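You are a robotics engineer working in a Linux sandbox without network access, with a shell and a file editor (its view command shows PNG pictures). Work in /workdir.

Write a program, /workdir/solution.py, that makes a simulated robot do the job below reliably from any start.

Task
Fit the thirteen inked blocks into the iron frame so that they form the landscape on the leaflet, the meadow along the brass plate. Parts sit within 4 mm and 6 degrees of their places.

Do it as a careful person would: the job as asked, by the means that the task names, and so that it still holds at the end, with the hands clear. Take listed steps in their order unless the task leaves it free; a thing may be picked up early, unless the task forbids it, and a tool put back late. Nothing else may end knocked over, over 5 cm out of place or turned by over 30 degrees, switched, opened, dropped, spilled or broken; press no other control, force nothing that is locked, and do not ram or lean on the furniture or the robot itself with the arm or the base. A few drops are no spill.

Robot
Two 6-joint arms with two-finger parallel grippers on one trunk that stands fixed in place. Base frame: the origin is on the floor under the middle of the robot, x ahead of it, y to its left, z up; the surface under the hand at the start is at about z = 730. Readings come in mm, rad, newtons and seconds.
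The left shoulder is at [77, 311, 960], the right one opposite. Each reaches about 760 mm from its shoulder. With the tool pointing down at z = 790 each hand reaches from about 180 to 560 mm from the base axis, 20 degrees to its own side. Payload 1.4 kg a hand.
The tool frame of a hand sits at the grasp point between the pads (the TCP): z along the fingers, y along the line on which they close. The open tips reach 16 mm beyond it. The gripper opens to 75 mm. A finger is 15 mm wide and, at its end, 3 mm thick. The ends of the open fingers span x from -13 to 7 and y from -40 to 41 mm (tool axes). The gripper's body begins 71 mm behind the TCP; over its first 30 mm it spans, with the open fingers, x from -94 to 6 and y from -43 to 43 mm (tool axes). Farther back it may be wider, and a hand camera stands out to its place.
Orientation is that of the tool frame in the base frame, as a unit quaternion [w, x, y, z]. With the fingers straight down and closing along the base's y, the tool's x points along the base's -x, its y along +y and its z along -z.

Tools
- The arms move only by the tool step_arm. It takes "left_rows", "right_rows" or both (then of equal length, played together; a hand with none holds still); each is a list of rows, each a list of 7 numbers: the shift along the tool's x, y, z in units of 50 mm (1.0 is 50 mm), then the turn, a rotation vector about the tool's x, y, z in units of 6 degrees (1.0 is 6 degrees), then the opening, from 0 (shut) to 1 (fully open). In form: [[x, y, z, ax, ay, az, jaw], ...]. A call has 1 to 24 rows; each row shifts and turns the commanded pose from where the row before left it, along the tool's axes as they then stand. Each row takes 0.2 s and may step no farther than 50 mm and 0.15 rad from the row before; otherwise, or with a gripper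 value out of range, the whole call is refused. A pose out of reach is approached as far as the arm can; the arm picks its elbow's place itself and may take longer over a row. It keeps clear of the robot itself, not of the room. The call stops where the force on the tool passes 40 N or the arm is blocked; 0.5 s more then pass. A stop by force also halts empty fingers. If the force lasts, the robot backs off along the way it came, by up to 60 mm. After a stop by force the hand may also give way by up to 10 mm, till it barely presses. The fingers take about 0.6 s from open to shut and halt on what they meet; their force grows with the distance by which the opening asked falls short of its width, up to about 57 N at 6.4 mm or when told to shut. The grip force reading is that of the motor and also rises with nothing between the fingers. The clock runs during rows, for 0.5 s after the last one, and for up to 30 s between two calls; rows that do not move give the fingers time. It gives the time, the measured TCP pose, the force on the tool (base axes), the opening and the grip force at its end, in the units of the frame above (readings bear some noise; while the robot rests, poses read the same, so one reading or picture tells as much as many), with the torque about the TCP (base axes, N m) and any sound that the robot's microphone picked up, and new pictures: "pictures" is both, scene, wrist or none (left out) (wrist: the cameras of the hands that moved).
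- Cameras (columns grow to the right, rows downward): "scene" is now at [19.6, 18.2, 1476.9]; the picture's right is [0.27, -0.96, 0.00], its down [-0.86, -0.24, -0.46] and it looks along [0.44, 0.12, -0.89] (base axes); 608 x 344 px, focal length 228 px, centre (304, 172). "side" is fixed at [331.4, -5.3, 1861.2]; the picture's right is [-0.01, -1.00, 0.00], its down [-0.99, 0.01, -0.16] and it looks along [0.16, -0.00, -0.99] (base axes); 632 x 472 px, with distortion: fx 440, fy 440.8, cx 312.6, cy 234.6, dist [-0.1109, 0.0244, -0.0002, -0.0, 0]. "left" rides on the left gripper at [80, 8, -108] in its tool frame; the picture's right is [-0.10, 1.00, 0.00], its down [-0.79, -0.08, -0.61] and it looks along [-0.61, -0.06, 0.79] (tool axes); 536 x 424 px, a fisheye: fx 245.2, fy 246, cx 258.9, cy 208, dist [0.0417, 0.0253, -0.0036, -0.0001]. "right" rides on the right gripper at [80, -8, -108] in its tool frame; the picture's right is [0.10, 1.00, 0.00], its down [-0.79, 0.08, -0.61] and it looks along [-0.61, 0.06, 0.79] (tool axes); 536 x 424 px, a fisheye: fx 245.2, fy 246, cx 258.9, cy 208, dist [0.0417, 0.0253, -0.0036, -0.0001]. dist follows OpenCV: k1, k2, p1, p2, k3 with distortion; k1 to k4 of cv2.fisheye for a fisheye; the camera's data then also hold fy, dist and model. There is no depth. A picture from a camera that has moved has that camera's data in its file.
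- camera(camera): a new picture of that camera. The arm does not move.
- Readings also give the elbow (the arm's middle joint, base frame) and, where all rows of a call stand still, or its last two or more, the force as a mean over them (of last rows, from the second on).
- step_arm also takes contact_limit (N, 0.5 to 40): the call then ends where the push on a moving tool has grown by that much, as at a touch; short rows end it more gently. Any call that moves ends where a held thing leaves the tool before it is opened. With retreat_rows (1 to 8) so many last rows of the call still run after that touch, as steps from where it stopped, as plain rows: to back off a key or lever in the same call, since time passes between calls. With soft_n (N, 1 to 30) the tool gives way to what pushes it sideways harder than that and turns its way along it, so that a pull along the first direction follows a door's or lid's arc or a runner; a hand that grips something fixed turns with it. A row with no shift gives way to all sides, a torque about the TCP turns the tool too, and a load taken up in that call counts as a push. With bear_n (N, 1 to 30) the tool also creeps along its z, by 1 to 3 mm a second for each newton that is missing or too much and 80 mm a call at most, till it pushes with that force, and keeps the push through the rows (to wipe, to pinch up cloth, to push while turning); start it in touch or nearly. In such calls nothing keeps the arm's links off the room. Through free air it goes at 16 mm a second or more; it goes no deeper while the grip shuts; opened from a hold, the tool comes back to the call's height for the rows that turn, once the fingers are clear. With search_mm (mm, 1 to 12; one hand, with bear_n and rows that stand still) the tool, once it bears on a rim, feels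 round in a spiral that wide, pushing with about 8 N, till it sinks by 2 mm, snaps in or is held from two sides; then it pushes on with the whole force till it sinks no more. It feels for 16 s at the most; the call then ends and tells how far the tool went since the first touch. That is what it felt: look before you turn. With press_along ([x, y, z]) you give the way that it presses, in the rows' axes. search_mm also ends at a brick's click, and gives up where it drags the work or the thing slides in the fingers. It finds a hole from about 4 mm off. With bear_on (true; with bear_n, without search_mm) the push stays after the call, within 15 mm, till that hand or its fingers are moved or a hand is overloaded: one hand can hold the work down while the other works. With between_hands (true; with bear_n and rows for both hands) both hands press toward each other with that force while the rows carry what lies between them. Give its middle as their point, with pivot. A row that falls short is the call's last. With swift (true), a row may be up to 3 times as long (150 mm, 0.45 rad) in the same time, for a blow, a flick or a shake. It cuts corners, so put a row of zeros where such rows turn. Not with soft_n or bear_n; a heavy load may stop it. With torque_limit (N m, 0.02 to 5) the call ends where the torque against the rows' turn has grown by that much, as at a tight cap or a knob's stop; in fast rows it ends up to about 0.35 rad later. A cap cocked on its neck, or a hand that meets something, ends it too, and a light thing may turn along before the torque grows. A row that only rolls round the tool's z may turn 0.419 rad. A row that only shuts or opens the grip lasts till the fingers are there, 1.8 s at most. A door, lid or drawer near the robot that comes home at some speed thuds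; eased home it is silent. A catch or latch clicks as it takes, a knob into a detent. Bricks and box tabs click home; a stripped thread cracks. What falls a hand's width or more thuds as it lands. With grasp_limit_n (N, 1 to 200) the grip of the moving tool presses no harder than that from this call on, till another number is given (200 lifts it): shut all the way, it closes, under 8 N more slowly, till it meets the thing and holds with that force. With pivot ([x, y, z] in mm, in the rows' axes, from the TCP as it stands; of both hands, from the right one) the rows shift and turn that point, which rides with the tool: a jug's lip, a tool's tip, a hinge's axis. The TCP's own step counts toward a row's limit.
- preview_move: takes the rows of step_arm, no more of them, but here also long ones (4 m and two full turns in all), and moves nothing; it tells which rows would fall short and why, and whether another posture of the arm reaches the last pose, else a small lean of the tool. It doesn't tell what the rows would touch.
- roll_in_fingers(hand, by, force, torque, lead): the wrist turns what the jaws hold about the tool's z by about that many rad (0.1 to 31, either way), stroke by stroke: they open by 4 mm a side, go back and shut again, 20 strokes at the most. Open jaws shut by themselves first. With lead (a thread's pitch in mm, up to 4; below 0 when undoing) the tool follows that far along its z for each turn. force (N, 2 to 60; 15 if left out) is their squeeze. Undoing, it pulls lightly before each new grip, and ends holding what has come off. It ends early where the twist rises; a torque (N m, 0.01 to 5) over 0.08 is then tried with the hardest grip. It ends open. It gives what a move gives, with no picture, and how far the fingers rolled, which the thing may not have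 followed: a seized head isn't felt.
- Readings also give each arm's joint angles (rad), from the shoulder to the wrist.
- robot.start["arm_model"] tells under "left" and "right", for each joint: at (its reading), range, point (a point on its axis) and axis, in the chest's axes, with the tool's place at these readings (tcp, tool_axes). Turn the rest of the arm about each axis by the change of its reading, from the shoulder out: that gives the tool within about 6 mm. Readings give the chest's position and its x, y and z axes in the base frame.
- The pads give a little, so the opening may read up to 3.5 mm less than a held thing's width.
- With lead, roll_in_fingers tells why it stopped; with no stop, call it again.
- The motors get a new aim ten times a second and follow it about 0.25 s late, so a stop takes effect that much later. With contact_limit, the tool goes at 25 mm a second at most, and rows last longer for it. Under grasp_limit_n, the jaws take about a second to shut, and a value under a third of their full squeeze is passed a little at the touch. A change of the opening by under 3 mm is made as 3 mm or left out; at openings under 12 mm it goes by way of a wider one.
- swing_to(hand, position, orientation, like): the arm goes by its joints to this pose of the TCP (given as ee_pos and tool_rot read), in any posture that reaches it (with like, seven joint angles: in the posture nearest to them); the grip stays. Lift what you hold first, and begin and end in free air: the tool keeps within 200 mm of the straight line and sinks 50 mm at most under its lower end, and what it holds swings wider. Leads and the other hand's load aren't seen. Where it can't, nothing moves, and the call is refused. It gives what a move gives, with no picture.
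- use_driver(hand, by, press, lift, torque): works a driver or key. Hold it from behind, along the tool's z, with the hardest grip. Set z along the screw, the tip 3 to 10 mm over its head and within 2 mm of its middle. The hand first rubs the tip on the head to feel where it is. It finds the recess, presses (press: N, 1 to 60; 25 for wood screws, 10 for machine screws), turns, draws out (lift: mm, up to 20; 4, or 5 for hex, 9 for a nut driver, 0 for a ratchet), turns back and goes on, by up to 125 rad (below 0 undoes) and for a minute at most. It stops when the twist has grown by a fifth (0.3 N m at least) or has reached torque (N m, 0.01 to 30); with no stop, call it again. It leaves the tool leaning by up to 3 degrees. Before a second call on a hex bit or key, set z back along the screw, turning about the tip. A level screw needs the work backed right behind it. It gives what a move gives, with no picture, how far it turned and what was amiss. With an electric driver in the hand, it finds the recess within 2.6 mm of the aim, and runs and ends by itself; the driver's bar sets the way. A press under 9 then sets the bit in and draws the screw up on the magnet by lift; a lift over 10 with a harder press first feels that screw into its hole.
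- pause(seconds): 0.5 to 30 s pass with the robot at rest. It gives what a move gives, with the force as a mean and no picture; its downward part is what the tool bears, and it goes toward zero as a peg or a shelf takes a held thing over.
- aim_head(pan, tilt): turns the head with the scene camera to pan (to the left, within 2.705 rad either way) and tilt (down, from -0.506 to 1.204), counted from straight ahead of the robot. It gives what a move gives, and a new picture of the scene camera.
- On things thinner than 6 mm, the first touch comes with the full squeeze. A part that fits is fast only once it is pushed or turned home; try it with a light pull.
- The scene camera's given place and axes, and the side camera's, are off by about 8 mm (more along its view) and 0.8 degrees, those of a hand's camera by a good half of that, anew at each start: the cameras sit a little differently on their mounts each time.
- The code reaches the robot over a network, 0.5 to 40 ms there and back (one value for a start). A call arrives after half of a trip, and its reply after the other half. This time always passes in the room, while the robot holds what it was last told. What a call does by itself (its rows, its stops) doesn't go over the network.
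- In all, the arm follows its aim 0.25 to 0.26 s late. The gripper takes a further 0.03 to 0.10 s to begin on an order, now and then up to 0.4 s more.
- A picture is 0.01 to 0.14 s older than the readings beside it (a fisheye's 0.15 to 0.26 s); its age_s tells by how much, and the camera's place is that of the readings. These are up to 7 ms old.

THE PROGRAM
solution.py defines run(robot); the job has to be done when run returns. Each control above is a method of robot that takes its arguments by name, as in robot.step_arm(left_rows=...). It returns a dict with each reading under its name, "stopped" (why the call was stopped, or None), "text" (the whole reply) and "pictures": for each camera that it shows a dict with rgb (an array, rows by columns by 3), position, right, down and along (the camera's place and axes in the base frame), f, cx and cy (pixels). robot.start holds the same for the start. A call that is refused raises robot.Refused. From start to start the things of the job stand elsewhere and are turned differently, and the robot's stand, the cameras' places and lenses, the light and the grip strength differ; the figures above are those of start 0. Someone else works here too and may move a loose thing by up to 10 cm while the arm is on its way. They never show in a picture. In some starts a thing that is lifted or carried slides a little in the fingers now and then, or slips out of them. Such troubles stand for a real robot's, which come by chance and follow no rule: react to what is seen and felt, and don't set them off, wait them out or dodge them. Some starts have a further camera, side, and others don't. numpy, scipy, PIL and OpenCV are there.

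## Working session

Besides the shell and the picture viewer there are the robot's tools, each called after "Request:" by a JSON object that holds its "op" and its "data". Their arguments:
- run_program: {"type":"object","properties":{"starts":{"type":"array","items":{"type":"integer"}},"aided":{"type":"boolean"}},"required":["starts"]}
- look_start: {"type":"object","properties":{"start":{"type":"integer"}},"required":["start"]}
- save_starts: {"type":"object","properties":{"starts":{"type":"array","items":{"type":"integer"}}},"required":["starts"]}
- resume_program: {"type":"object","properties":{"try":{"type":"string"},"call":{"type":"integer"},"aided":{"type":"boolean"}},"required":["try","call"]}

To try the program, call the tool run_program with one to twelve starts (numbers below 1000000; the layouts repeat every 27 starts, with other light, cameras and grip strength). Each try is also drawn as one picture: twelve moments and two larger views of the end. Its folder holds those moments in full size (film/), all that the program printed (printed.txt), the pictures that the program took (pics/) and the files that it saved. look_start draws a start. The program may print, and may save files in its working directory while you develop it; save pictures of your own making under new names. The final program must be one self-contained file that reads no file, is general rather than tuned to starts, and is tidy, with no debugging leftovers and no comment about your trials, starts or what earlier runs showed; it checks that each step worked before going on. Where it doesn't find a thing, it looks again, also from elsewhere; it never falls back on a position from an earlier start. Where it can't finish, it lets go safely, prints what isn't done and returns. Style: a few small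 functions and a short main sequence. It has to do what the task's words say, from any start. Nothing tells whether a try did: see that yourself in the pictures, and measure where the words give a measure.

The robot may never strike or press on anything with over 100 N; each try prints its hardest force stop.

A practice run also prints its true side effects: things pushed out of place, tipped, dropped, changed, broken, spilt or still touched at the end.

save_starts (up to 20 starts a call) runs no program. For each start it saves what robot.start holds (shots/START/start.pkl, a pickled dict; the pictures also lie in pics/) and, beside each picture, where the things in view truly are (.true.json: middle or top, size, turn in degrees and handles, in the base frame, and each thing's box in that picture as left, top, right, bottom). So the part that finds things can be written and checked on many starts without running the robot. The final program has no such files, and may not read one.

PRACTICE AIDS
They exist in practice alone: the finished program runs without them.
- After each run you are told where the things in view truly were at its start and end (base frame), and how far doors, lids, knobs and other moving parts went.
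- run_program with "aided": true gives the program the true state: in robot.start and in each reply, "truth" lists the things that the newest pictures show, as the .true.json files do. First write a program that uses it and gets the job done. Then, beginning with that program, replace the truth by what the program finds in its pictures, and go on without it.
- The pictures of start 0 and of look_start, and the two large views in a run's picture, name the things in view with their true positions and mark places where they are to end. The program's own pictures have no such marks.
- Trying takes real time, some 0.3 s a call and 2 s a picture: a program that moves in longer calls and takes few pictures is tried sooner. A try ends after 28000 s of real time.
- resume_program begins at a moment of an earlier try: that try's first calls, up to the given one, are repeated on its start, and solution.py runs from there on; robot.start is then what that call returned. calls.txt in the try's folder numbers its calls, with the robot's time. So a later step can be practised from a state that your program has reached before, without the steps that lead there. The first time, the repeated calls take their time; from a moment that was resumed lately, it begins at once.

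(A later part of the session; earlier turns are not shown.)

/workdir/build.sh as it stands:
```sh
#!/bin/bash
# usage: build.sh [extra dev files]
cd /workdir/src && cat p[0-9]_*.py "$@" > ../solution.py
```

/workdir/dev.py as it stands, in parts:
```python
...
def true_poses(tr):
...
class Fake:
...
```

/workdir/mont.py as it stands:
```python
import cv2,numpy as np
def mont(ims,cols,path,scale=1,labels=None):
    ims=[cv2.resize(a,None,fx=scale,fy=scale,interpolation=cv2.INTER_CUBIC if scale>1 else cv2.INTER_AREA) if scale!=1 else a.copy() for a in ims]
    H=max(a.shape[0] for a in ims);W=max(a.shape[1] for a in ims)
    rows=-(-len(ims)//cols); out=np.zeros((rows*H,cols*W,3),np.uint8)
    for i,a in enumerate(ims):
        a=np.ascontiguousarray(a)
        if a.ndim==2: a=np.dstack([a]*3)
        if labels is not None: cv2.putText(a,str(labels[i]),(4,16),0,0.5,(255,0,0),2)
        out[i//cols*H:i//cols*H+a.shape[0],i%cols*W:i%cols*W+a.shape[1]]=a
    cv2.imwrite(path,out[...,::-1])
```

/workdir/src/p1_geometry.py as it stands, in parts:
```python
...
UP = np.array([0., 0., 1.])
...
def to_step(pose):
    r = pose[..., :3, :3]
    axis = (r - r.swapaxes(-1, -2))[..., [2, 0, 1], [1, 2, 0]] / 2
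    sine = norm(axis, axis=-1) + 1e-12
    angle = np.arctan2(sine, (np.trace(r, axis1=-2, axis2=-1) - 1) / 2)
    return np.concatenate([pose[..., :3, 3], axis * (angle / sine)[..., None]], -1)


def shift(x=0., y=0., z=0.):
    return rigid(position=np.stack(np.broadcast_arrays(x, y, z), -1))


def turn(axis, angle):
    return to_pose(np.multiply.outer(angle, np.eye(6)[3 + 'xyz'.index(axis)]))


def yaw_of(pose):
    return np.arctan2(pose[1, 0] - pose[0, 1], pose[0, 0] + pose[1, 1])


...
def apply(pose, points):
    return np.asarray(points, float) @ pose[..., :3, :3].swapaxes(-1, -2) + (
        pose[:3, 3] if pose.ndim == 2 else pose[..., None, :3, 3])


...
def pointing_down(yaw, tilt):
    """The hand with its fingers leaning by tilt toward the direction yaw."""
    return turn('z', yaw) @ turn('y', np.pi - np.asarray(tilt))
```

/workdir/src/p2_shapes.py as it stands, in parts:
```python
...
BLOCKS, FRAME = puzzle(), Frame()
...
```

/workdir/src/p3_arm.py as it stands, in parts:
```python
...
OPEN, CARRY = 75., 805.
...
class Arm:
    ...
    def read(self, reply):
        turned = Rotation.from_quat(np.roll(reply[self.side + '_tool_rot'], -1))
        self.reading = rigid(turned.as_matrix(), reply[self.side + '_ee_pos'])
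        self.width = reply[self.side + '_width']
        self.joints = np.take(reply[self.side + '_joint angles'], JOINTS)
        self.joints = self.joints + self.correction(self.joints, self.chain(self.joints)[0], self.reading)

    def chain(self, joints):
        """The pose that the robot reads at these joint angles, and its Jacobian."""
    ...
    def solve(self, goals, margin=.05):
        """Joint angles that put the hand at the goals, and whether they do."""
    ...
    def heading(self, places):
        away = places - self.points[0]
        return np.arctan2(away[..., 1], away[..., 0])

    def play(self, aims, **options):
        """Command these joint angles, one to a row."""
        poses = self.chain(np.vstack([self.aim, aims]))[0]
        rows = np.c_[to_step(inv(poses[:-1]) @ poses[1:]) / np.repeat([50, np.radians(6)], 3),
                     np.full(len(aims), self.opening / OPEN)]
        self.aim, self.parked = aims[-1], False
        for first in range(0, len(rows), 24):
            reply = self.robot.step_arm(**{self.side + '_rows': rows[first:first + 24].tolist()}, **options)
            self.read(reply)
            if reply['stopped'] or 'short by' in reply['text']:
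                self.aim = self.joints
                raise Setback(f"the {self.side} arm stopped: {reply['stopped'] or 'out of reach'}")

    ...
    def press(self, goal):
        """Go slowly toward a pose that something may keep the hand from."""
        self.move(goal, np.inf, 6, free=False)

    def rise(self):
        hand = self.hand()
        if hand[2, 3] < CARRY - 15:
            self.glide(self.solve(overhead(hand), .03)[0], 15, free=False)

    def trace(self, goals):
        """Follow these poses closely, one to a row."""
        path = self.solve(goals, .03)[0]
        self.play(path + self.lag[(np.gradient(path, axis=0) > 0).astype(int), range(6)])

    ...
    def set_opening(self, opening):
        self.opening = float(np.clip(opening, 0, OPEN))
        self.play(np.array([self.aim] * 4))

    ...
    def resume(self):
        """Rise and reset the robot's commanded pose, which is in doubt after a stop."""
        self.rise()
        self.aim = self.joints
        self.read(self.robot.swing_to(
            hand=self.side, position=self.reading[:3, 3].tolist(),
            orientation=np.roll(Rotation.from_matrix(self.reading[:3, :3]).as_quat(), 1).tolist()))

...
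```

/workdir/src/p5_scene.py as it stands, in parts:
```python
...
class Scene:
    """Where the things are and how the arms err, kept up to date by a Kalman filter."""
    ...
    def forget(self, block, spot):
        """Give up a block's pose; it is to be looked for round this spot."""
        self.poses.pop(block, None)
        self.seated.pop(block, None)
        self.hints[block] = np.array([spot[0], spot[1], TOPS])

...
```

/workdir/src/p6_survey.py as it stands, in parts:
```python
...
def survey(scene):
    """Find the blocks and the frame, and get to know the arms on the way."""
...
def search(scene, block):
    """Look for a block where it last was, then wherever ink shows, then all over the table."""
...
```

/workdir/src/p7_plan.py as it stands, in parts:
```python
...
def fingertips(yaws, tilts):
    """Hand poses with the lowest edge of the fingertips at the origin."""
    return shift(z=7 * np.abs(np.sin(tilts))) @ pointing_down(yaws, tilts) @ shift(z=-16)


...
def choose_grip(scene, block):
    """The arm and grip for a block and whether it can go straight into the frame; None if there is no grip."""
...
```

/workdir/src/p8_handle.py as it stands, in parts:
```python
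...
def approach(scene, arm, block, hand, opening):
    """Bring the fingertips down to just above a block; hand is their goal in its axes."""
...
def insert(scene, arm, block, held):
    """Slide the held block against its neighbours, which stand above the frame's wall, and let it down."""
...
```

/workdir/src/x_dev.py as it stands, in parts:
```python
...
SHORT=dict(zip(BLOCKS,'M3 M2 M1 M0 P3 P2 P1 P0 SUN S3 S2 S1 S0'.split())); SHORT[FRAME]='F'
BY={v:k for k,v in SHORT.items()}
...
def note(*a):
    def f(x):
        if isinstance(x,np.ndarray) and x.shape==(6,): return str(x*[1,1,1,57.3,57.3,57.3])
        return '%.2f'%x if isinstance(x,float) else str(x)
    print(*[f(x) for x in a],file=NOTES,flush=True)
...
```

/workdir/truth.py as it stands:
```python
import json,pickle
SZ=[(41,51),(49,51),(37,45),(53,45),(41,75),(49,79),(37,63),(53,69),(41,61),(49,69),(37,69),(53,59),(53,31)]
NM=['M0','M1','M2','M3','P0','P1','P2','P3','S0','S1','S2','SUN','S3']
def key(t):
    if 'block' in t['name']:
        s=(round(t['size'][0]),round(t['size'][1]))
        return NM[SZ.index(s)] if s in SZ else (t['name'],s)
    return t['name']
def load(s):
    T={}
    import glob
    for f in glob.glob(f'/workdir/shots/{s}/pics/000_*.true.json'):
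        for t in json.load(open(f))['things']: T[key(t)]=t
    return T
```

```bash
cd /workdir; grep -v '    track' runs/010_start0/notes.txt | grep -n -A3 -B1 'DRAG\|SETBACK' | head -120; cat dev.py
```

```text
10-after [ 5.3  0.9  4.6 -0.  -1.1  0.3] 0.98 5.16
11:SETBACK the meadow block 4 does not lie flat in its place
12-RUB [ 5.3  0.9  4.6 -0.  -1.1  0.3]
13-after [-1.3  0.7  0.5 -1.8 -0.1 -0.5] 0.91 1.09
14-DONE M3 1 [-0.4  0.1  0.3  0.   0. ]
--
24-DONE M2 0 [ 0.2  0.5  0.3  0.   1. ]
25:DRAG meadow block 2 right 20.00 [ 613.5 -171.7  759.5] [-58.   15.5   0. ]
26-plan meadow block 2 right True 5.00 [ 582.7 -159.2  759.8]
27-down [ 1.4 -0.   0.7] 5.93
28-picked -1.10
--
56-low [-5.1  8.5  4.5  0.   0.1  0. ]
57:SETBACK the left arm does not reach far enough
58-aside [ 295.  140.  752.]
59-plan mountain block 4 left True 5.00 [ 291.7  147.3  758.7]
60-down [ 0.1 -0.4 -0.4] 6.93
--
94-plan mountain block 1 right True 0.00 [ 463.5 -118.8  761.2]
95:SETBACK the mountain block 1 has moved
96-plan mountain block 1 right True 5.00 [ 523.  -130.1  759.6]
97-down [ 2.6  0.4  0.7] 5.84
98-picked -0.90
--
137-seen [-0.5 -2.9  3.9  0.4  1.3  0.4]
138:SETBACK the sky block 4 does not go in
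139-aside [ 454.9  217.5  759.4]
140-plan sky block 4 left True 0.00 [ 450.6  217.6  762. ]
141-down [ 0.5  0.8  0.2] 6.35
--
164-DONE S2 1 [-0.3  0.3  0.3  0.   1. ]
165:DRAG sky block 2 right 35.00 [ 690.2 -270.   757.4] [-154.5   41.4    0. ]
166-plan sky block 2 right False 45.00 [ 629.7 -250.4  757.6]
167:SETBACK the right arm does not reach far enough
168:DRAG sky block 2 right 25.00 [ 636.5 -250.4  761.7] [-100.    0.    0.]
169-plan sky block 2 right False 10.00 [ 572.9 -250.9  758.4]
170-down [-2.7 -1.3  0.7] 5.78
171-picked -1.10
--
182-DONE S1 4 [-0.5 -1.   0.3  0.   1. ]
183:DRAG sky block 1 left 35.00 [ 679.6  143.   758.9] [-103.9   60.     0. ]
184:DRAG sky block 1 left 30.00 [ 654.8  158.2  759. ] [-86.6  50.    0. ]
185:DRAG sky block 1 left 30.00 [ 654.7  179.5  759.9] [-86.6  50.    0. ]
186:DRAG sky block 1 left 20.00 [ 618.4  201.1  756.8] [-52.  30.   0.]
187:DRAG sky block 1 left 15.00 [ 596.1  219.8  759.7] [-10.4  38.6   0. ]
188:DRAG sky block 1 left 15.00 [ 601.5  240.6  762.3] [-20.   34.6   0. ]
189:DRAG sky block 1 left 15.00 [ 592.4  254.4  760.2] [-10.4  38.6   0. ]
190-plan sky block 1 left True 15.00 [ 588.5  279.1  761.4]
191:SETBACK the left arm does not reach far enough
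import pickle,json,glob,sys,time
from solution import *
import truth
from mont import mont
np.set_printoptions(precision=2,suppress=True,linewidth=200)
SHORT=dict(zip(BLOCKS,'M3 M2 M1 M0 P3 P2 P1 P0 SUN S3 S2 S1 S0'.split())); SHORT[FRAME]='F'
BY={v:k for k,v in SHORT.items()}
def true_poses(tr):
    W={}
    for t in tr:
        k=truth.key(t)
        if k=='iron frame': W[FRAME]=shift(*t['centre'][:2],t['centre'][2]-8.3)@turn('z',np.radians(t['yaw']))
        elif k in BY:
            b=BY[k]; c=(b.outline.min(0)+b.outline.max(0))/2
            W[b]=shift(*t['centre'])@turn('z',np.radians(t['yaw']))@shift(-c[0],-c[1],11)
    return W
def tilts(tr): return {BY[truth.key(t)]:t['tilt'] for t in tr if truth.key(t) in BY}
class Fake:
    def __init__(s,start): s.start=start
def draw(view,sights,scale=2,colour=(255,0,0)):
    im=cv2.resize(view.lens['rgb'],None,fx=scale,fy=scale,interpolation=cv2.INTER_CUBIC)
    m=cv2.resize(view.free,None,fx=scale,fy=scale,interpolation=cv2.INTER_NEAREST)
    im[cv2.Canny(m*255,50,100)>0]=(0,255,255)
    for thing,pose,label in sights:
        E=visible_edges(view,thing,pose,{t:p for t,p,_ in sights})
        for u in view.project(apply(pose,E[:,:3])): cv2.circle(im,tuple(((u+.5)*scale-.5).round().astype(int)),1,colour,-1)
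        u=view.project(pose[:3,3][None])[0]*scale; cv2.putText(im,label,(int(u[0])-20,int(u[1])),0,.45,(255,255,255),2);cv2.putText(im,label,(int(u[0])-20,int(u[1])),0,.45,(0,0,0),1)
    return im
STARTS=[3,6,8,12,15,19,26,31,40,47,50,52]
```

```bash
cd /workdir; cat > src/x_drag.py <<'EOF'

def run(robot):
    S=Scene(robot); survey(S)
    def tr(arm,b,tag):
        r=robot.camera(camera=arm.side)
        for t in r.get('truth',[]): TRUE[_truth.key(t)]=t
        f=np.array(r[arm.side+'_ft_force'])
        tip=apply(arm.hand(),[[7,0,16],[-8,0,16]])
        note(tag,'F',f,'tip',tip[tip[:,2].argmin()],'cmd-read',(arm.chain(arm.aim)[0]-arm.reading)[:3,3],'true',np.array(TRUE[SHORT[b]]['centre']),TRUE[SHORT[b]]['yaw'])
    for name,tilt,deep,opening in [('S3',45,10,16),('S3',45,22,16),('S3',45,22,0),('P1',45,10,16),('P1',30,10,16),('P1',15,10,16),('P1',0,10,16)]:
        b=BY[name]
        try:
            if b not in S.poses: search(S,b)
            pose=S.poses[b]; arm=S.arms[0 if pose[1,3]>0 else 1]
            h=arm.heading(pose[:3,3]); touch=fingertips(h-yaw_of(pose),np.radians(tilt))
            note('==',name,tilt,deep,opening,pose[:3,3])
            approach(S,arm,b,touch,opening); tr(arm,b,'above')
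            hand=S.poses[b]@shift(z=-deep)@touch; way=-15*np.array([np.cos(h),np.sin(h),0])
            S.forget(b,S.poses[b][:3,3]+way)
            arm.press(hand); tr(arm,b,'pressed')
            for k in range(2):
                arm.trace(shift(*np.linspace(way*k,way*(k+1),5).T)@hand); tr(arm,b,'drag')
            arm.rise(); arm.set_opening(OPEN); tr(arm,b,'up')
        except Setback as e:
            note('SETBACK',e); arm.resume()
EOF
./build.sh x_dev.py x_drag.py
```

```text
(no output)
```

Request:
{"op": "run_program", "data": {"starts": [7], "aided": true}}

```text
start 7: the program crashed; ended at 97 s after 73 calls; force stops 0; side effects: none; picture: runs/011_start7/film.png
truly, at the start (base frame, mm): iron frame middle [522.0, 50.0, 746.0], turned -90.0 degrees; meadow block middle [472.0, -294.0, 749.0], turned -6.0 degrees; mountain block middle [337.0, -139.0, 741.0], turned 98.0 degrees; sky block middle [670.0, 100.0, 749.0], turned -99.0 degrees; meadow block middle [576.0, -175.0, 749.0], turned 93.0 degrees; mountain block middle [472.0, 218.0, 749.0], turned -92.0 degrees; sky block middle [674.0, -295.0, 749.0], turned -48.0 degrees; meadow block middle [462.0, -164.0, 749.0], turned -78.0 degrees; mountain block middle [578.0, 394.0, 749.0], turned -95.0 degrees; sky block middle [578.0, -294.0, 749.0], turned -89.0 degrees; meadow block middle [472.0, 394.0, 749.0], turned -178.0 degrees; mountain block middle [578.0, 306.0, 749.0], turned -95.0 degrees; sun block middle [472.0, 306.0, 749.0], turned -85.0 degrees; sky block middle [701.0, -69.0, 749.0], turned 164.0 degrees; yellow t-shirt middle [581.0, 547.0, 763.0], its own corners (two of the hem, then the upper outer ends) [[628.0, 530.0, 731.0], [563.0, 535.0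, 731.0], [496.0, 530.0, 731.0], [645.0, 585.0, 731.0]], the middle of its top edge [538.0, 544.0, 770.0], 18% lying open
truly, at the end (base frame, mm): iron frame middle [522.0, 50.0, 746.0], turned -90.0 degrees; meadow block middle [472.0, -294.0, 749.0], turned -6.0 degrees; mountain block middle [337.0, -139.0, 741.0], turned 98.0 degrees; sky block middle [670.0, 100.0, 749.0], turned -99.0 degrees; meadow block middle [576.0, -175.0, 749.0], turned 93.0 degrees; mountain block middle [472.0, 218.0, 749.0], turned -92.0 degrees; sky block middle [674.0, -295.0, 749.0], turned -48.0 degrees; meadow block middle [462.0, -164.0, 749.0], turned -78.0 degrees; mountain block middle [578.0, 394.0, 749.0], turned -95.0 degrees; sky block middle [578.0, -294.0, 749.0], turned -89.0 degrees; meadow block middle [472.0, 394.0, 749.0], turned -178.0 degrees; mountain block middle [578.0, 306.0, 749.0], turned -95.0 degrees; sun block middle [472.0, 306.0, 749.0], turned -85.0 degrees; sky block middle [701.0, -69.0, 749.0], turned 164.0 degrees; gray project board middle [590.0, 50.0, 734.0], turned -90.0 degrees; linocut leaflet middle [897.0, 24.0, 863.0], turned -93.0 degrees
Traceback (most recent call last):
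  File "solution.py", line 1203, in run
    approach(S,arm,b,touch,opening); tr(arm,b,'above')
                                     ~~^^^^^^^^^^^^^^^
  File "solution.py", line 1193, in tr
    f=np.array(r[arm.side+'_ft_force'])
               ~^^^^^^^^^^^^^^^^^^^^^^
KeyError: 'right_ft_force'
```

```bash
cd /workdir; sed -i "s/f=np.array(r\[arm.side+'_ft_force'\])/f=np.array(robot.pause(seconds=.5)[arm.side+'_ft_force'])/" src/x_drag.py; ./build.sh x_dev.py x_drag.py
```

```text
(no output)
```

Request:
{"op": "run_program", "data": {"starts": [7], "aided": true}}

```text
start 7: the program ran to its end; ended at 226 s after 212 calls; force stops 0; side effects: none; picture: runs/012_start7/film.png
truly, at the start (base frame, mm): iron frame middle [522.0, 50.0, 746.0], turned -90.0 degrees; meadow block middle [472.0, -294.0, 749.0], turned -6.0 degrees; mountain block middle [337.0, -139.0, 741.0], turned 98.0 degrees; sky block middle [670.0, 100.0, 749.0], turned -99.0 degrees; meadow block middle [576.0, -175.0, 749.0], turned 93.0 degrees; mountain block middle [472.0, 218.0, 749.0], turned -92.0 degrees; sky block middle [674.0, -295.0, 749.0], turned -48.0 degrees; meadow block middle [462.0, -164.0, 749.0], turned -78.0 degrees; mountain block middle [578.0, 394.0, 749.0], turned -95.0 degrees; sky block middle [578.0, -294.0, 749.0], turned -89.0 degrees; meadow block middle [472.0, 394.0, 749.0], turned -178.0 degrees; mountain block middle [578.0, 306.0, 749.0], turned -95.0 degrees; sun block middle [472.0, 306.0, 749.0], turned -85.0 degrees; sky block middle [701.0, -69.0, 749.0], turned 164.0 degrees; yellow t-shirt middle [581.0, 547.0, 763.0], its own corners (two of the hem, then the upper outer ends) [[628.0, 530.0, 731.0], [563.0,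 535.0, 731.0], [496.0, 530.0, 731.0], [645.0, 585.0, 731.0]], the middle of its top edge [538.0, 544.0, 770.0], 18% lying open
truly, at the end (base frame, mm): iron frame middle [522.0, 50.0, 746.0], turned -90.0 degrees; meadow block middle [472.0, -294.0, 749.0], turned -6.0 degrees; mountain block middle [337.0, -139.0, 741.0], turned 98.0 degrees; sky block middle [670.0, 100.0, 749.0], turned -99.0 degrees; meadow block middle [576.0, -175.0, 749.0], turned 93.0 degrees; mountain block middle [455.0, 221.0, 749.0], turned -92.0 degrees; sky block middle [674.0, -295.0, 749.0], turned -48.0 degrees; meadow block middle [462.0, -164.0, 749.0], turned -78.0 degrees; mountain block middle [578.0, 394.0, 749.0], turned -95.0 degrees; sky block middle [578.0, -294.0, 749.0], turned -89.0 degrees; meadow block middle [472.0, 394.0, 749.0], turned -178.0 degrees; mountain block middle [578.0, 306.0, 749.0], turned -95.0 degrees; sun block middle [472.0, 306.0, 749.0], turned -85.0 degrees; sky block middle [700.0, -71.0, 749.0], turned 166.0 degrees; gray project board middle [590.0, 50.0, 734.0], turned -90.0 degrees; yellow t-shirt middle [581.0, 547.0, 763.0], its own corners (two of the hem, then the upper outer ends) [[628.0, 530.0, 731.0], [563.0, 535.0, 731.0], [496.0, 530.0, 731.0], [645.0, 585.0, 731.0]], the middle of its top edge [538.0, 544.0, 770.0], 18% lying open
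```

```bash
cd /workdir; grep -v '    track' runs/012_start7/notes.txt
```

```text
== S3 45 10 16 [700.9 -74.7 757.3]
above F [-10.   -1.9   2. ] tip [695.2 -74.6 771.8] cmd-read [ 0.6 -2.5 -8.7] true [701. -69. 749.] 164.00
pressed F [-8.4 -3.4  2.7] tip [702.2 -73.5 757.7] cmd-read [ -2.1  -4.2 -14.9] true [701. -69. 749.] 164.00
drag F [ 8.5  3.4 -0.1] tip [690.1 -77.5 759. ] cmd-read [-4.1 -3.7 -2.8] true [701. -69. 749.] 164.00
drag F [ 7.4  2.3 -1.3] tip [675.8 -82.5 759. ] cmd-read [-4.1 -3.6 -3. ] true [701. -69. 749.] 164.00
up F [ 2.3  1.4 -0.8] tip [679.  -81.3 800.9] cmd-read [ 2.7 -1.4 14.9] true [701. -69. 749.] 164.00
== S3 45 22 16 [698.5 -72.7 760.8]
above F [-10.7  -3.8   1.2] tip [693.4 -74.6 769.5] cmd-read [-0.4  0.4 -9. ] true [701. -69. 749.] 164.00
pressed F [-8.2 -3.2  4.2] tip [709.8 -70.1 758.1] cmd-read [-11.4  -5.  -29.3] true [701. -69. 749.] 164.00
drag F [ 8.2  2.7  1. ] tip [697.1 -74.8 759.2] cmd-read [-10.8  -5.4 -14.5] true [700. -71. 749.] 166.00
drag F [ 7.1  3.4  0.8] tip [683.5 -80.2 759. ] cmd-read [-11.4  -5.  -14.4] true [700. -71. 749.] 166.00
up F [ 1.4 -0.2 -2.2] tip [684.8 -78.7 801.1] cmd-read [ 4.  -0.5 14.5] true [700. -71. 749.] 166.00
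== S3 45 22 0 [698.1 -75.4 758.2]
above F [-2.9  0.   1.6] tip [692.  -79.  766.5] cmd-read [-0.2 -3.6 -8. ] true [700. -71. 749.] 166.00
pressed F [-4.  -1.2  4.1] tip [705.4 -74.3 756.4] cmd-read [ -8.7  -6.9 -26.5] true [700. -71. 749.] 166.00
drag F [ 8.6  2.4  0.7] tip [693.9 -78.4 757.3] cmd-read [-10.8  -5.5 -13.3] true [700. -71. 749.] 166.00
drag F [ 6.2  4.  -0.2] tip [680.4 -82.7 757.5] cmd-read [-11.4  -6.2 -13.7] true [700. -71. 749.] 166.00
up F [-0.5  0.  -1.7] tip [682.8 -83.2 798.7] cmd-read [  3.    0.2  16.3] true [700. -71. 749.] 166.00
== P1 45 10 16 [ 471.4  218.1  761.5]
above F [-1.3 -0.1  2.2] tip [ 463.5  219.7  770.1] cmd-read [ 0.9  1.1 -2.5] true [ 472.  218.  749.] -92.00
pressed F [-2.   0.   3.9] tip [ 478.4  216.8  761.2] cmd-read [-10.6   3.  -12.9] true [ 479.  216.  749.] -91.00
drag F [ 2.7 -1.9  0.2] tip [ 465.7  219.4  761.9] cmd-read [-10.2   2.5  -6.2] true [ 479.  216.  749.] -91.00
drag F [ 2.8 -1.1 -1. ] tip [ 452.7  222.2  762. ] cmd-read [-11.9   2.5  -6.4] true [ 479.  216.  749.] -91.00
up F [-0.2 -0.2 -3. ] tip [ 452.6  221.9  799.3] cmd-read [ 3.7  0.1  6.1] true [ 479.  216.  749.] -91.00
== P1 30 10 16 [ 478.2  215.8  762.5]
above F [ 1.3  0.   1. ] tip [ 474.9  217.2  774.9] cmd-read [-4.3 -3.1 -4.7] true [ 479.  216.  749.] -91.00
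pressed F [-2.2  1.4  7.4] tip [ 476.8  214.6  761.1] cmd-read [ -7.4  -1.9 -14.4] true [ 481.  216.  749.] -91.00
drag F [ 4.2 -0.9  1.1] tip [ 477.1  216.8  761.8] cmd-read [-16.6   3.1  -6.5] true [ 481.  216.  749.] -91.00
drag F [ 4.7 -1.9  1.2] tip [ 462.3  219.6  762.2] cmd-read [-16.5   3.3  -7.1] true [ 468.  218.  749.] -92.00
up F [-1.  -1.  -2.4] tip [ 461.9  219.   799.1] cmd-read [ 3.6  0.5  7.9] true [ 468.  218.  749.] -92.00
== P1 15 10 16 [ 467.4  217.7  762.1]
above F [ 0.6 -1.   1.6] tip [ 459.3  216.7  776.3] cmd-read [-3.6 -1.4 -6.4] true [ 468.  218.  749.] -92.00
pressed F [-1.7 -0.3  7.7] tip [ 460.3  217.8  762.1] cmd-read [ -2.5   2.5 -15.5] true [ 468.  218.  749.] -92.00
drag F [ 4.8  0.1  3.2] tip [ 460.   216.8  763. ] cmd-read [-12.1   3.6  -7.2] true [ 468.  218.  749.] -92.00
drag F [ 4.7 -0.8  1.8] tip [ 453.7  218.6  762.8] cmd-read [-20.3   4.6  -7.1] true [ 463.  219.  749.] -92.00
up F [ 0.1 -0.7 -2.1] tip [ 454.6  218.6  801.2] cmd-read [ 2.7  0.2  7.9] true [ 463.  219.  749.] -92.00
== P1 0 10 16 [ 462.8  218.4  762.1]
above F [ 0.4 -0.7  2. ] tip [ 455.8  219.9  776.7] cmd-read [-3.5  2.  -8.2] true [ 463.  219.  749.] -92.00
pressed F [ 2.9 -0.9  6.7] tip [ 456.9  219.7  762.1] cmd-read [ -5.3   2.2 -17.5] true [ 463.  219.  749.] -92.00
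drag F [ 5.9 -1.2  2.6] tip [ 456.2  220.2  762.3] cmd-read [-13.4   3.5  -7.5] true [ 463.  219.  749.] -92.00
drag F [ 5.6 -1.9  3.6] tip [ 447.3  221.8  762.3] cmd-read [-19.2   4.6  -7.7] true [ 455.  221.  749.] -92.00
up F [-0.6 -0.8 -1.5] tip [ 448.   221.2  804.8] cmd-read [ 2.9  1.6  6. ] true [ 455.  221.  749.] -92.00
```

```bash
cd /workdir; cat > d1.py <<'EOF'
from dev import *
st=pickle.load(open('shots/7/start.pkl','rb')); S=Scene(Fake(st)); a=S.arms[0]
print(a.limits); print(a.points); print(a.axes); print(a.zero); print(st['arm_model']['left']['range'])
for roll in 0,30,60,90,-30,-60,-90:
  for t in 30,35,40,45,50,55,60,65:
    rs=np.arange(560,790,2.)
    H=shift(a.points[0,0]+rs,a.points[0,1],755)@pointing_down(0,np.radians(t))@turn('z',np.radians(roll))@shift(z=-16)
    o=[]
    for m in .12,.03:
        j,ok=a.solve(H,m); o.append(rs[ok].max() if ok.any() else 0)
    k=np.nonzero(ok)[0]
    cam=apply(H[0],[[80,0,-108],[-94,43,-71],[-94,-43,-71],[6,43,-71],[6,-43,-71]])[:,2]
    print(roll,t,o,j[k[-1]] if len(k) else '',cam[0].round(),cam[1:].min().round())
EOF
python d1.py
python - <<'EOF'
import sys; sys.path.insert(0,'/workdir')
from dev import *
for s in range(27):
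    st=pickle.load(open(f'shots/{s}/start.pkl','rb')); W=true_poses(list(truth.load(s).values())); S=Scene(Fake(st)); S.poses=dict(W)
    o=[]
    for b in BLOCKS:
        p=W[b]; r=[norm(p[:2,3]-a.points[0,:2]) for a in S.arms]; a=S.arms[int(np.argmin(r))]
        if min(r)>540 and choose_grip(S,b) is None:
            h=a.heading(p[:3,3]); rel=(np.degrees(yaw_of(p)+np.pi/2-h)+180)%360-180
            o.append('%s r%d rel%d'%(SHORT[b],min(r),rel))
    print(s,' | '.join(o))
EOF
```

```text
[[-2.58  3.02]
 [-1.54  2.06]
 [ 0.03  3.05]
 [-1.54  1.54]
 [ 0.03  3.11]
 [-2.06  2.06]]
[[   60.22   299.98   919.2 ]
 [   77.22   310.47   960.1 ]
 [   97.23   322.86  1223.1 ]
 [  309.78   454.28  1257.3 ]
 [  343.89   475.46  1183.6 ]
 [  310.38   455.18  1148.  ]]
[[ 0.    0.   -1.  ]
 [-0.53  0.85  0.  ]
 [-0.53  0.85  0.  ]
 [-0.53  0.85  0.  ]
 [ 0.85  0.53  0.01]
 [-0.   -0.01  1.  ]]
[-0.55  0.09  1.59  1.46  1.58 -0.55]
[[-2.58309, 3.01942], [-1.53589, 2.05949], [0.0, 0.0], [0.03491, 3.05433], [-1.53589, 1.53589], [0.03491, 3.10669], [-2.05949, 2.05949]]
0 30 [np.float64(622.0), np.float64(624.0)] [-0.    1.44  0.36  0.82  1.57  0.  ] 822.0 827.0
0 35 [np.float64(644.0), np.float64(646.0)] [-0.    1.47  0.32  0.74  1.57  0.  ] 811.0 823.0
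0 40 [np.float64(664.0), np.float64(666.0)] [-0.    1.47  0.37  0.61  1.57  0.  ] 799.0 818.0
0 45 [np.float64(684.0), np.float64(686.0)] [-0.    1.52  0.32  0.52  1.57  0.  ] 786.0 812.0
0 50 [np.float64(702.0), np.float64(704.0)] [-0.    1.55  0.31  0.41  1.57  0.  ] 773.0 806.0
0 55 [np.float64(718.0), np.float64(720.0)] [-0.    1.57  0.33  0.28  1.57  0.  ] 761.0 800.0
0 60 [np.float64(732.0), np.float64(734.0)] [-0.    1.59  0.35  0.15  1.57  0.  ] 748.0 793.0
0 65 [np.float64(744.0), np.float64(746.0)] [-0.    1.62  0.36  0.03  1.57  0.  ] 735.0 786.0
30 30 [np.float64(628.0), np.float64(628.0)] [ 0.04  1.42  0.41  0.79  1.59 -0.49] 828.0 817.0
30 35 [np.float64(648.0), np.float64(650.0)] [ 0.04  1.46  0.36  0.71  1.59 -0.49] 817.0 811.0
30 40 [np.float64(668.0), np.float64(670.0)] [ 0.04  1.47  0.38  0.59  1.6  -0.49] 805.0 804.0
30 45 [np.float64(688.0), np.float64(688.0)] [ 0.04  1.48  0.42  0.46  1.6  -0.5 ] 794.0 798.0
30 50 [np.float64(704.0), np.float64(706.0)] [ 0.04  1.51  0.4   0.36  1.6  -0.5 ] 782.0 790.0
30 55 [np.float64(720.0), np.float64(722.0)] [ 0.04  1.55  0.38  0.25  1.6  -0.5 ] 769.0 783.0
30 60 [np.float64(734.0), np.float64(736.0)] [ 0.04  1.6   0.36  0.14  1.6  -0.51] 757.0 775.0
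30 65 [np.float64(746.0), np.float64(746.0)] [ 0.04  1.6   0.43 -0.02  1.6  -0.51] 745.0 768.0
60 30 [np.float64(640.0), np.float64(642.0)] [ 0.07  1.45  0.38  0.79  1.6  -0.99] 842.0 810.0
60 35 [np.float64(660.0), np.float64(662.0)] [ 0.07  1.46  0.4   0.67  1.61 -0.99] 834.0 803.0
60 40 [np.float64(680.0), np.float64(682.0)] [ 0.06  1.5   0.36  0.59  1.61 -1.  ] 824.0 796.0
60 45 [np.float64(698.0), np.float64(700.0)] [ 0.06  1.54  0.34  0.48  1.62 -1.  ] 814.0 788.0
60 50 [np.float64(714.0), np.float64(716.0)] [ 0.06  1.57  0.34  0.36  1.62 -1.01] 804.0 780.0
60 55 [np.float64(728.0), np.float64(730.0)] [ 0.06  1.59  0.35  0.24  1.62 -1.01] 793.0 772.0
60 60 [np.float64(740.0), np.float64(742.0)] [ 0.06  1.63  0.35  0.12  1.63 -1.02] 782.0 764.0
60 65 [np.float64(750.0), np.float64(750.0)] [ 0.06  1.63  0.43 -0.05  1.63 -1.02] 771.0 755.0
90 30 [np.float64(660.0), np.float64(662.0)] [ 0.08  1.5   0.32  0.8   1.61 -1.5 ] 862.0 809.0
90 35 [np.float64(678.0), np.float64(680.0)] [ 0.08  1.49  0.39  0.65  1.61 -1.51] 857.0 802.0
90 40 [np.float64(696.0), np.float64(698.0)] [ 0.08  1.52  0.38  0.55  1.62 -1.51] 850.0 794.0
90 45 [np.float64(712.0), np.float64(714.0)] [ 0.07  1.55  0.38  0.43  1.62 -1.52] 843.0 786.0
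90 50 [np.float64(726.0), np.float64(728.0)] [ 0.07  1.58  0.38  0.31  1.63 -1.52] 835.0 778.0
90 55 [np.float64(738.0), np.float64(740.0)] [ 0.07  1.61  0.38  0.19  1.63 -1.53] 826.0 770.0
90 60 [np.float64(748.0), np.float64(750.0)] [ 0.07  1.66  0.35  0.08  1.63 -1.53] 817.0 761.0
90 65 [np.float64(756.0), np.float64(756.0)] [ 0.07  1.68  0.41 -0.08  1.64 -1.54] 807.0 753.0
-30 30 [np.float64(628.0), np.float64(628.0)] [-0.04  1.42  0.41  0.79  1.55  0.49] 828.0 817.0
-30 35 [np.float64(648.0), np.float64(650.0)] [-0.04  1.46  0.37  0.71  1.55  0.49] 817.0 811.0
-30 40 [np.float64(668.0), np.float64(670.0)] [-0.04  1.47  0.38  0.59  1.55  0.49] 805.0 804.0
-30 45 [np.float64(688.0), np.float64(688.0)] [-0.04  1.47  0.42  0.46  1.54  0.5 ] 794.0 798.0
-30 50 [np.float64(704.0), np.float64(706.0)] [-0.04  1.51  0.4   0.35  1.54  0.5 ] 782.0 790.0
-30 55 [np.float64(720.0), np.float64(722.0)] [-0.04  1.55  0.38  0.25  1.54  0.5 ] 769.0 783.0
-30 60 [np.float64(734.0), np.float64(736.0)] [-0.04  1.6   0.36  0.14  1.54  0.51] 757.0 775.0
-30 65 [np.float64(746.0), np.float64(748.0)] [-0.04  1.66  0.31  0.04  1.54  0.51] 745.0 768.0
-60 30 [np.float64(640.0), np.float64(642.0)] [-0.07  1.45  0.39  0.79  1.54  0.99] 842.0 810.0
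-60 35 [np.float64(662.0), np.float64(662.0)] [-0.07  1.46  0.4   0.67  1.53  0.99] 834.0 803.0
-60 40 [np.float64(680.0), np.float64(682.0)] [-0.07  1.5   0.36  0.58  1.53  1.  ] 824.0 796.0
-60 45 [np.float64(698.0), np.float64(700.0)] [-0.07  1.54  0.34  0.48  1.53  1.  ] 814.0 788.0
-60 50 [np.float64(714.0), np.float64(716.0)] [-0.06  1.56  0.35  0.36  1.52  1.01] 804.0 780.0
-60 55 [np.float64(728.0), np.float64(730.0)] [-0.06  1.59  0.36  0.23  1.52  1.01] 793.0 772.0
-60 60 [np.float64(740.0), np.float64(742.0)] [-0.06  1.63  0.35  0.11  1.52  1.02] 782.0 764.0
-60 65 [np.float64(750.0), np.float64(752.0)] [-0.06  1.68  0.31  0.01  1.51  1.02] 771.0 755.0
-90 30 [np.float64(660.0), np.float64(662.0)] [-0.08  1.5   0.32  0.8   1.53  1.5 ] 862.0 809.0
-90 35 [np.float64(678.0), np.float64(680.0)] [-0.08  1.48  0.4   0.65  1.53  1.51] 857.0 802.0
-90 40 [np.float64(696.0), np.float64(698.0)] [-0.08  1.52  0.38  0.55  1.52  1.51] 850.0 794.0
-90 45 [np.float64(712.0), np.float64(714.0)] [-0.08  1.55  0.38  0.43  1.52  1.52] 843.0 786.0
-90 50 [np.float64(726.0), np.float64(728.0)] [-0.08  1.58  0.39  0.31  1.51  1.52] 835.0 778.0
-90 55 [np.float64(738.0), np.float64(740.0)] [-0.07  1.61  0.38  0.19  1.51  1.53] 826.0 770.0
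-90 60 [np.float64(748.0), np.float64(750.0)] [-0.07  1.66  0.36  0.08  1.51  1.53] 817.0 761.0
-90 65 [np.float64(756.0), np.float64(756.0)] [-0.07  1.68  0.41 -0.08  1.5   1.54] 807.0 753.0
0 M1 r572 rel107 | S3 r651 rel36 | S1 r633 rel114 | S0 r645 rel70
1 S1 r585 rel-113 | S0 r575 rel107
2 S3 r652 rel-93 | S1 r638 rel-32
3 P2 r621 rel115 | S1 r669 rel87
4 
5 P2 r584 rel79 | S1 r628 rel57
6 
7 S3 r680 rel-125
8 P3 r584 rel86 | S3 r584 rel72 | S2 r595 rel60 | S1 r633 rel-79
9 
10 
11 S3 r655 rel42
12 S1 r635 rel31 | S0 r628 rel67
13 S1 r616 rel-104 | S0 r597 rel104
14 S3 r635 rel-94
15 
16 S1 r619 rel-117 | S0 r650 rel67
17 S0 r597 rel70
18 S1 r661 rel-84
19 S1 r672 rel-28
20 P2 r568 rel91
21 
22 S0 r624 rel-104
23 
24 S1 r587 rel-65
25 
26 
```

```bash
cd /workdir; cat > src/x_drag.py <<'EOF'

def run(robot):
    S=Scene(robot); survey(S)
    def tr(arm,b,tag):
        r=robot.camera(camera=arm.side)
        for t in r.get('truth',[]): TRUE[_truth.key(t)]=t
        f=np.array(robot.pause(seconds=.5)[arm.side+'_ft_force'])
        tip=apply(arm.hand(),[[7,0,16],[-8,0,16]])
        note(tag,'F',f,'tip',tip[tip[:,2].argmin()],'cmd-read',(arm.chain(arm.aim)[0]-arm.reading)[:3,3],'true',np.array(TRUE[SHORT[b]]['centre']),TRUE[SHORT[b]]['yaw'])
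    for name,tilt,roll,deep,back,opening,beyond in [('S3',45,0,45,25,16,0),('S3',40,90,30,15,0,0),('S3',50,90,15,5,0,32),('S3',50,60,15,5,0,32),('P1',45,0,25,20,16,0),('P1',45,0,40,35,16,0),('P1',45,90,25,20,0,0),('P1',35,0,25,15,16,0),('S0',30,0,30,15,16,0),('S0',45,0,12,0,20,36)]:
        b=BY[name]
        try:
            if b not in S.poses: search(S,b)
            pose=S.poses[b]; arm=S.arms[0 if pose[1,3]>0 else 1]
            h=arm.heading(pose[:3,3]); y=h-yaw_of(pose)
            touch=shift(beyond*np.cos(y),beyond*np.sin(y))@fingertips(y,np.radians(tilt))
            if roll: touch=shift(z=-3)@touch@turn('z',np.radians(roll))
            note('==',name,tilt,roll,deep,back,opening,beyond,pose[:3,3])
            approach(S,arm,b,touch,opening); tr(arm,b,'above')
            u=np.array([np.cos(h),np.sin(h),0]); way=-15*u
            top=S.poses[b]@touch; hand=shift(*-back*u-deep*UP)@top
            S.forget(b,S.poses[b][:3,3]+way)
            arm.press(shift(z=-6)@top); tr(arm,b,'touch')
            arm.press(hand); tr(arm,b,'pressed')
            for k in range(2):
                arm.trace(shift(*np.linspace(way*k,way*(k+1),5).T)@hand); tr(arm,b,'drag')
            arm.rise(); arm.set_opening(OPEN); tr(arm,b,'up')
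        except Setback as e:
            note('SETBACK',e); arm.resume()
EOF
./build.sh x_dev.py x_drag.py
```

```text
(no output)
```

Request:
{"op": "run_program", "data": {"starts": [7], "aided": true}}

```text
start 7: the program crashed; ended at 109 s after 86 calls; force stops 0; side effects: lino sky is still touched; picture: runs/013_start7/film.png
truly, at the start (base frame, mm): iron frame middle [522.0, 50.0, 746.0], turned -90.0 degrees; meadow block middle [472.0, -294.0, 749.0], turned -6.0 degrees; mountain block middle [337.0, -139.0, 741.0], turned 98.0 degrees; sky block middle [670.0, 100.0, 749.0], turned -99.0 degrees; meadow block middle [576.0, -175.0, 749.0], turned 93.0 degrees; mountain block middle [472.0, 218.0, 749.0], turned -92.0 degrees; sky block middle [674.0, -295.0, 749.0], turned -48.0 degrees; meadow block middle [462.0, -164.0, 749.0], turned -78.0 degrees; mountain block middle [578.0, 394.0, 749.0], turned -95.0 degrees; sky block middle [578.0, -294.0, 749.0], turned -89.0 degrees; meadow block middle [472.0, 394.0, 749.0], turned -178.0 degrees; mountain block middle [578.0, 306.0, 749.0], turned -95.0 degrees; sun block middle [472.0, 306.0, 749.0], turned -85.0 degrees; sky block middle [701.0, -69.0, 749.0], turned 164.0 degrees; yellow t-shirt middle [581.0, 547.0, 763.0], its own corners (two of the hem, then the upper outer ends) [[628.0, 530.0, 731.0], [563.0, 535.0, 731.0], [496.0, 530.0, 731.0], [645.0, 585.0, 731.0]], the middle of its top edge [538.0, 544.0, 770.0], 18% lying open
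truly, at the end (base frame, mm): iron frame middle [522.0, 50.0, 746.0], turned -90.0 degrees; meadow block middle [472.0, -294.0, 749.0], turned -6.0 degrees; mountain block middle [337.0, -139.0, 741.0], turned 98.0 degrees; sky block middle [670.0, 100.0, 749.0], turned -99.0 degrees; meadow block middle [576.0, -175.0, 749.0], turned 93.0 degrees; mountain block middle [472.0, 218.0, 749.0], turned -92.0 degrees; sky block middle [674.0, -295.0, 749.0], turned -48.0 degrees; meadow block middle [462.0, -164.0, 749.0], turned -78.0 degrees; mountain block middle [578.0, 394.0, 749.0], turned -95.0 degrees; sky block middle [578.0, -294.0, 749.0], turned -89.0 degrees; meadow block middle [472.0, 394.0, 749.0], turned -178.0 degrees; mountain block middle [578.0, 306.0, 749.0], turned -95.0 degrees; sun block middle [472.0, 306.0, 749.0], turned -85.0 degrees; sky block middle [701.0, -69.0, 749.0], turned 164.0 degrees; gray project board middle [590.0, 50.0, 734.0], turned -90.0 degrees; linocut leaflet middle [897.0, 24.0, 863.0], turned -93.0 degrees
Traceback (most recent call last):
  File "solution.py", line 1213, in run
    arm.rise(); arm.set_opening(OPEN); tr(arm,b,'up')
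    ~~~~~~~~^^
  File "solution.py", line 325, in rise
    self.glide(self.solve(overhead(hand), .03)[0], 15, free=False)
    ~~~~~~~~~~^^^^^^^^^^^^^^^^^^^^^^^^^^^^^^^^^^^^^^^^^^^^^^^^^^^^
  File "solution.py", line 304, in glide
    self.play(np.clip(aims, self.limits[:, 0] + .01, self.limits[:, 1] - .01))
    ~~~~~~~~~^^^^^^^^^^^^^^^^^^^^^^^^^^^^^^^^^^^^^^^^^^^^^^^^^^^^^^^^^^^^^^^^^
  File "solution.py", line 1161, in play
    try: _play(self,aims,**o)
         ~~~~~^^^^^^^^^^^^^^^
  File "solution.py", line 284, in play
    reply = self.robot.step_arm(**{self.side + '_rows': rows[first:first + 24].tolist()}, **options)
  File "solution.py", line 1157, in step_arm
    r=step(**k)
Refused: row 1 steps farther than a row can; nothing moved
```

```bash
cd /workdir; grep -v '    track' runs/013_start7/notes.txt
```

```text
== S3 45 0 45 25 16 0 [700.9 -75.3 758. ]
above F [-7.1 -1.6  1.4] tip [695.4 -76.2 773.8] cmd-read [ 1.7 -1.8 -7. ] true [701. -69. 749.] 164.00
touch F [-8.2 -2.9  2.7] tip [698.4 -75.4 758.7] cmd-read [ 0.6 -2.  -9.9] true [701. -69. 749.] 164.00
pressed F [ 7.5  3.5  2.7] tip [701.3 -75.1 757.5] cmd-read [-24.6 -10.4 -37.3] true [701. -69. 749.] 164.00
drag F [ 5.8  2.6  1.7] tip [688.6 -79.8 757.5] cmd-read [-26.1 -10.8 -37.5] true [701. -69. 749.] 164.00
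drag F [ 5.6  2.4  3.3] tip [675.8 -84.3 757.5] cmd-read [-27.5 -11.3 -37.8] true [701. -69. 749.] 164.00
```

```bash
cd /workdir; python - <<'EOF'
import re
p='src/p3_arm.py'; s=open(p).read()
old='''        poses = self.chain(np.vstack([self.aim, aims]))[0]
        rows = np.c_'''
new='''        gap = to_step(inv(self.chain(self.aim)[0]) @ self.chain(aims[0])[0])
        lead = np.linspace(self.aim, aims[0], 2 + int(max(norm(gap[:3]) / 30, norm(gap[3:]) / .1)))
        aims = np.vstack([lead[1:-1], aims])
        poses = self.chain(np.vstack([self.aim, aims]))[0]
        rows = np.c_'''
assert old in s
open(p,'w').write(s.replace(old,new))
EOF
sed -i "s/\[('S3',45,0,45,25,16,0),/[/" src/x_drag.py; ./build.sh x_dev.py x_drag.py
```

```text
(no output)
```

Request:
{"op": "run_program", "data": {"starts": [7], "aided": true}}

```text
start 7: the program ran to its end; ended at 266 s after 223 calls; force stops 0; side effects: none; picture: runs/014_start7/film.png
truly, at the start (base frame, mm): iron frame middle [522.0, 50.0, 746.0], turned -90.0 degrees; meadow block middle [472.0, -294.0, 749.0], turned -6.0 degrees; mountain block middle [337.0, -139.0, 741.0], turned 98.0 degrees; sky block middle [670.0, 100.0, 749.0], turned -99.0 degrees; meadow block middle [576.0, -175.0, 749.0], turned 93.0 degrees; mountain block middle [472.0, 218.0, 749.0], turned -92.0 degrees; sky block middle [674.0, -295.0, 749.0], turned -48.0 degrees; meadow block middle [462.0, -164.0, 749.0], turned -78.0 degrees; mountain block middle [578.0, 394.0, 749.0], turned -95.0 degrees; sky block middle [578.0, -294.0, 749.0], turned -89.0 degrees; meadow block middle [472.0, 394.0, 749.0], turned -178.0 degrees; mountain block middle [578.0, 306.0, 749.0], turned -95.0 degrees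; sun block middle [472.0, 306.0, 749.0], turned -85.0 degrees; sky block middle [701.0, -69.0, 749.0], turned 164.0 degrees; yellow t-shirt middle [581.0, 547.0, 763.0], its own corners (two of the hem, then the upper outer ends) [[628.0, 530.0, 731.0], [563.0, 535.0, 731.0], [496.0, 530.0, 731.0], [645.0, 585.0, 731.0]], the middle of its top edge [538.0, 544.0, 770.0], 18% lying open
truly, at the end (base frame, mm): iron frame middle [522.0, 50.0, 746.0], turned -90.0 degrees; meadow block middle [472.0, -294.0, 749.0], turned -6.0 degrees; mountain block middle [337.0, -139.0, 741.0], turned 98.0 degrees; sky block middle [670.0, 100.0, 749.0], turned -99.0 degrees; meadow block middle [576.0, -175.0, 749.0], turned 93.0 degrees; mountain block middle [536.0, 221.0, 749.0], turned -90.0 degrees; sky block middle [674.0, -295.0, 749.0], turned -48.0 degrees; meadow block middle [462.0, -164.0, 749.0], turned -78.0 degrees; mountain block middle [578.0, 394.0, 749.0], turned -95.0 degrees; sky block middle [578.0, -294.0, 749.0], turned -89.0 degrees; meadow block middle [472.0, 394.0, 749.0], turned -178.0 degrees; mountain block middle [578.0, 306.0, 749.0], turned -95.0 degrees; sun block middle [472.0, 306.0, 749.0], turned -85.0 degrees; sky block middle [652.0, -83.0, 749.0], turned 161.0 degrees; gray project board middle [590.0, 50.0, 734.0], turned -90.0 degrees; yellow t-shirt middle [581.0, 547.0, 763.0], its own corners (two of the hem, then the upper outer ends) [[628.0, 530.0, 731.0], [563.0, 535.0, 731.0], [496.0, 530.0, 731.0], [645.0, 585.0, 731.0]], the middle of its top edge [538.0, 544.0, 770.0], 18% lying open
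```

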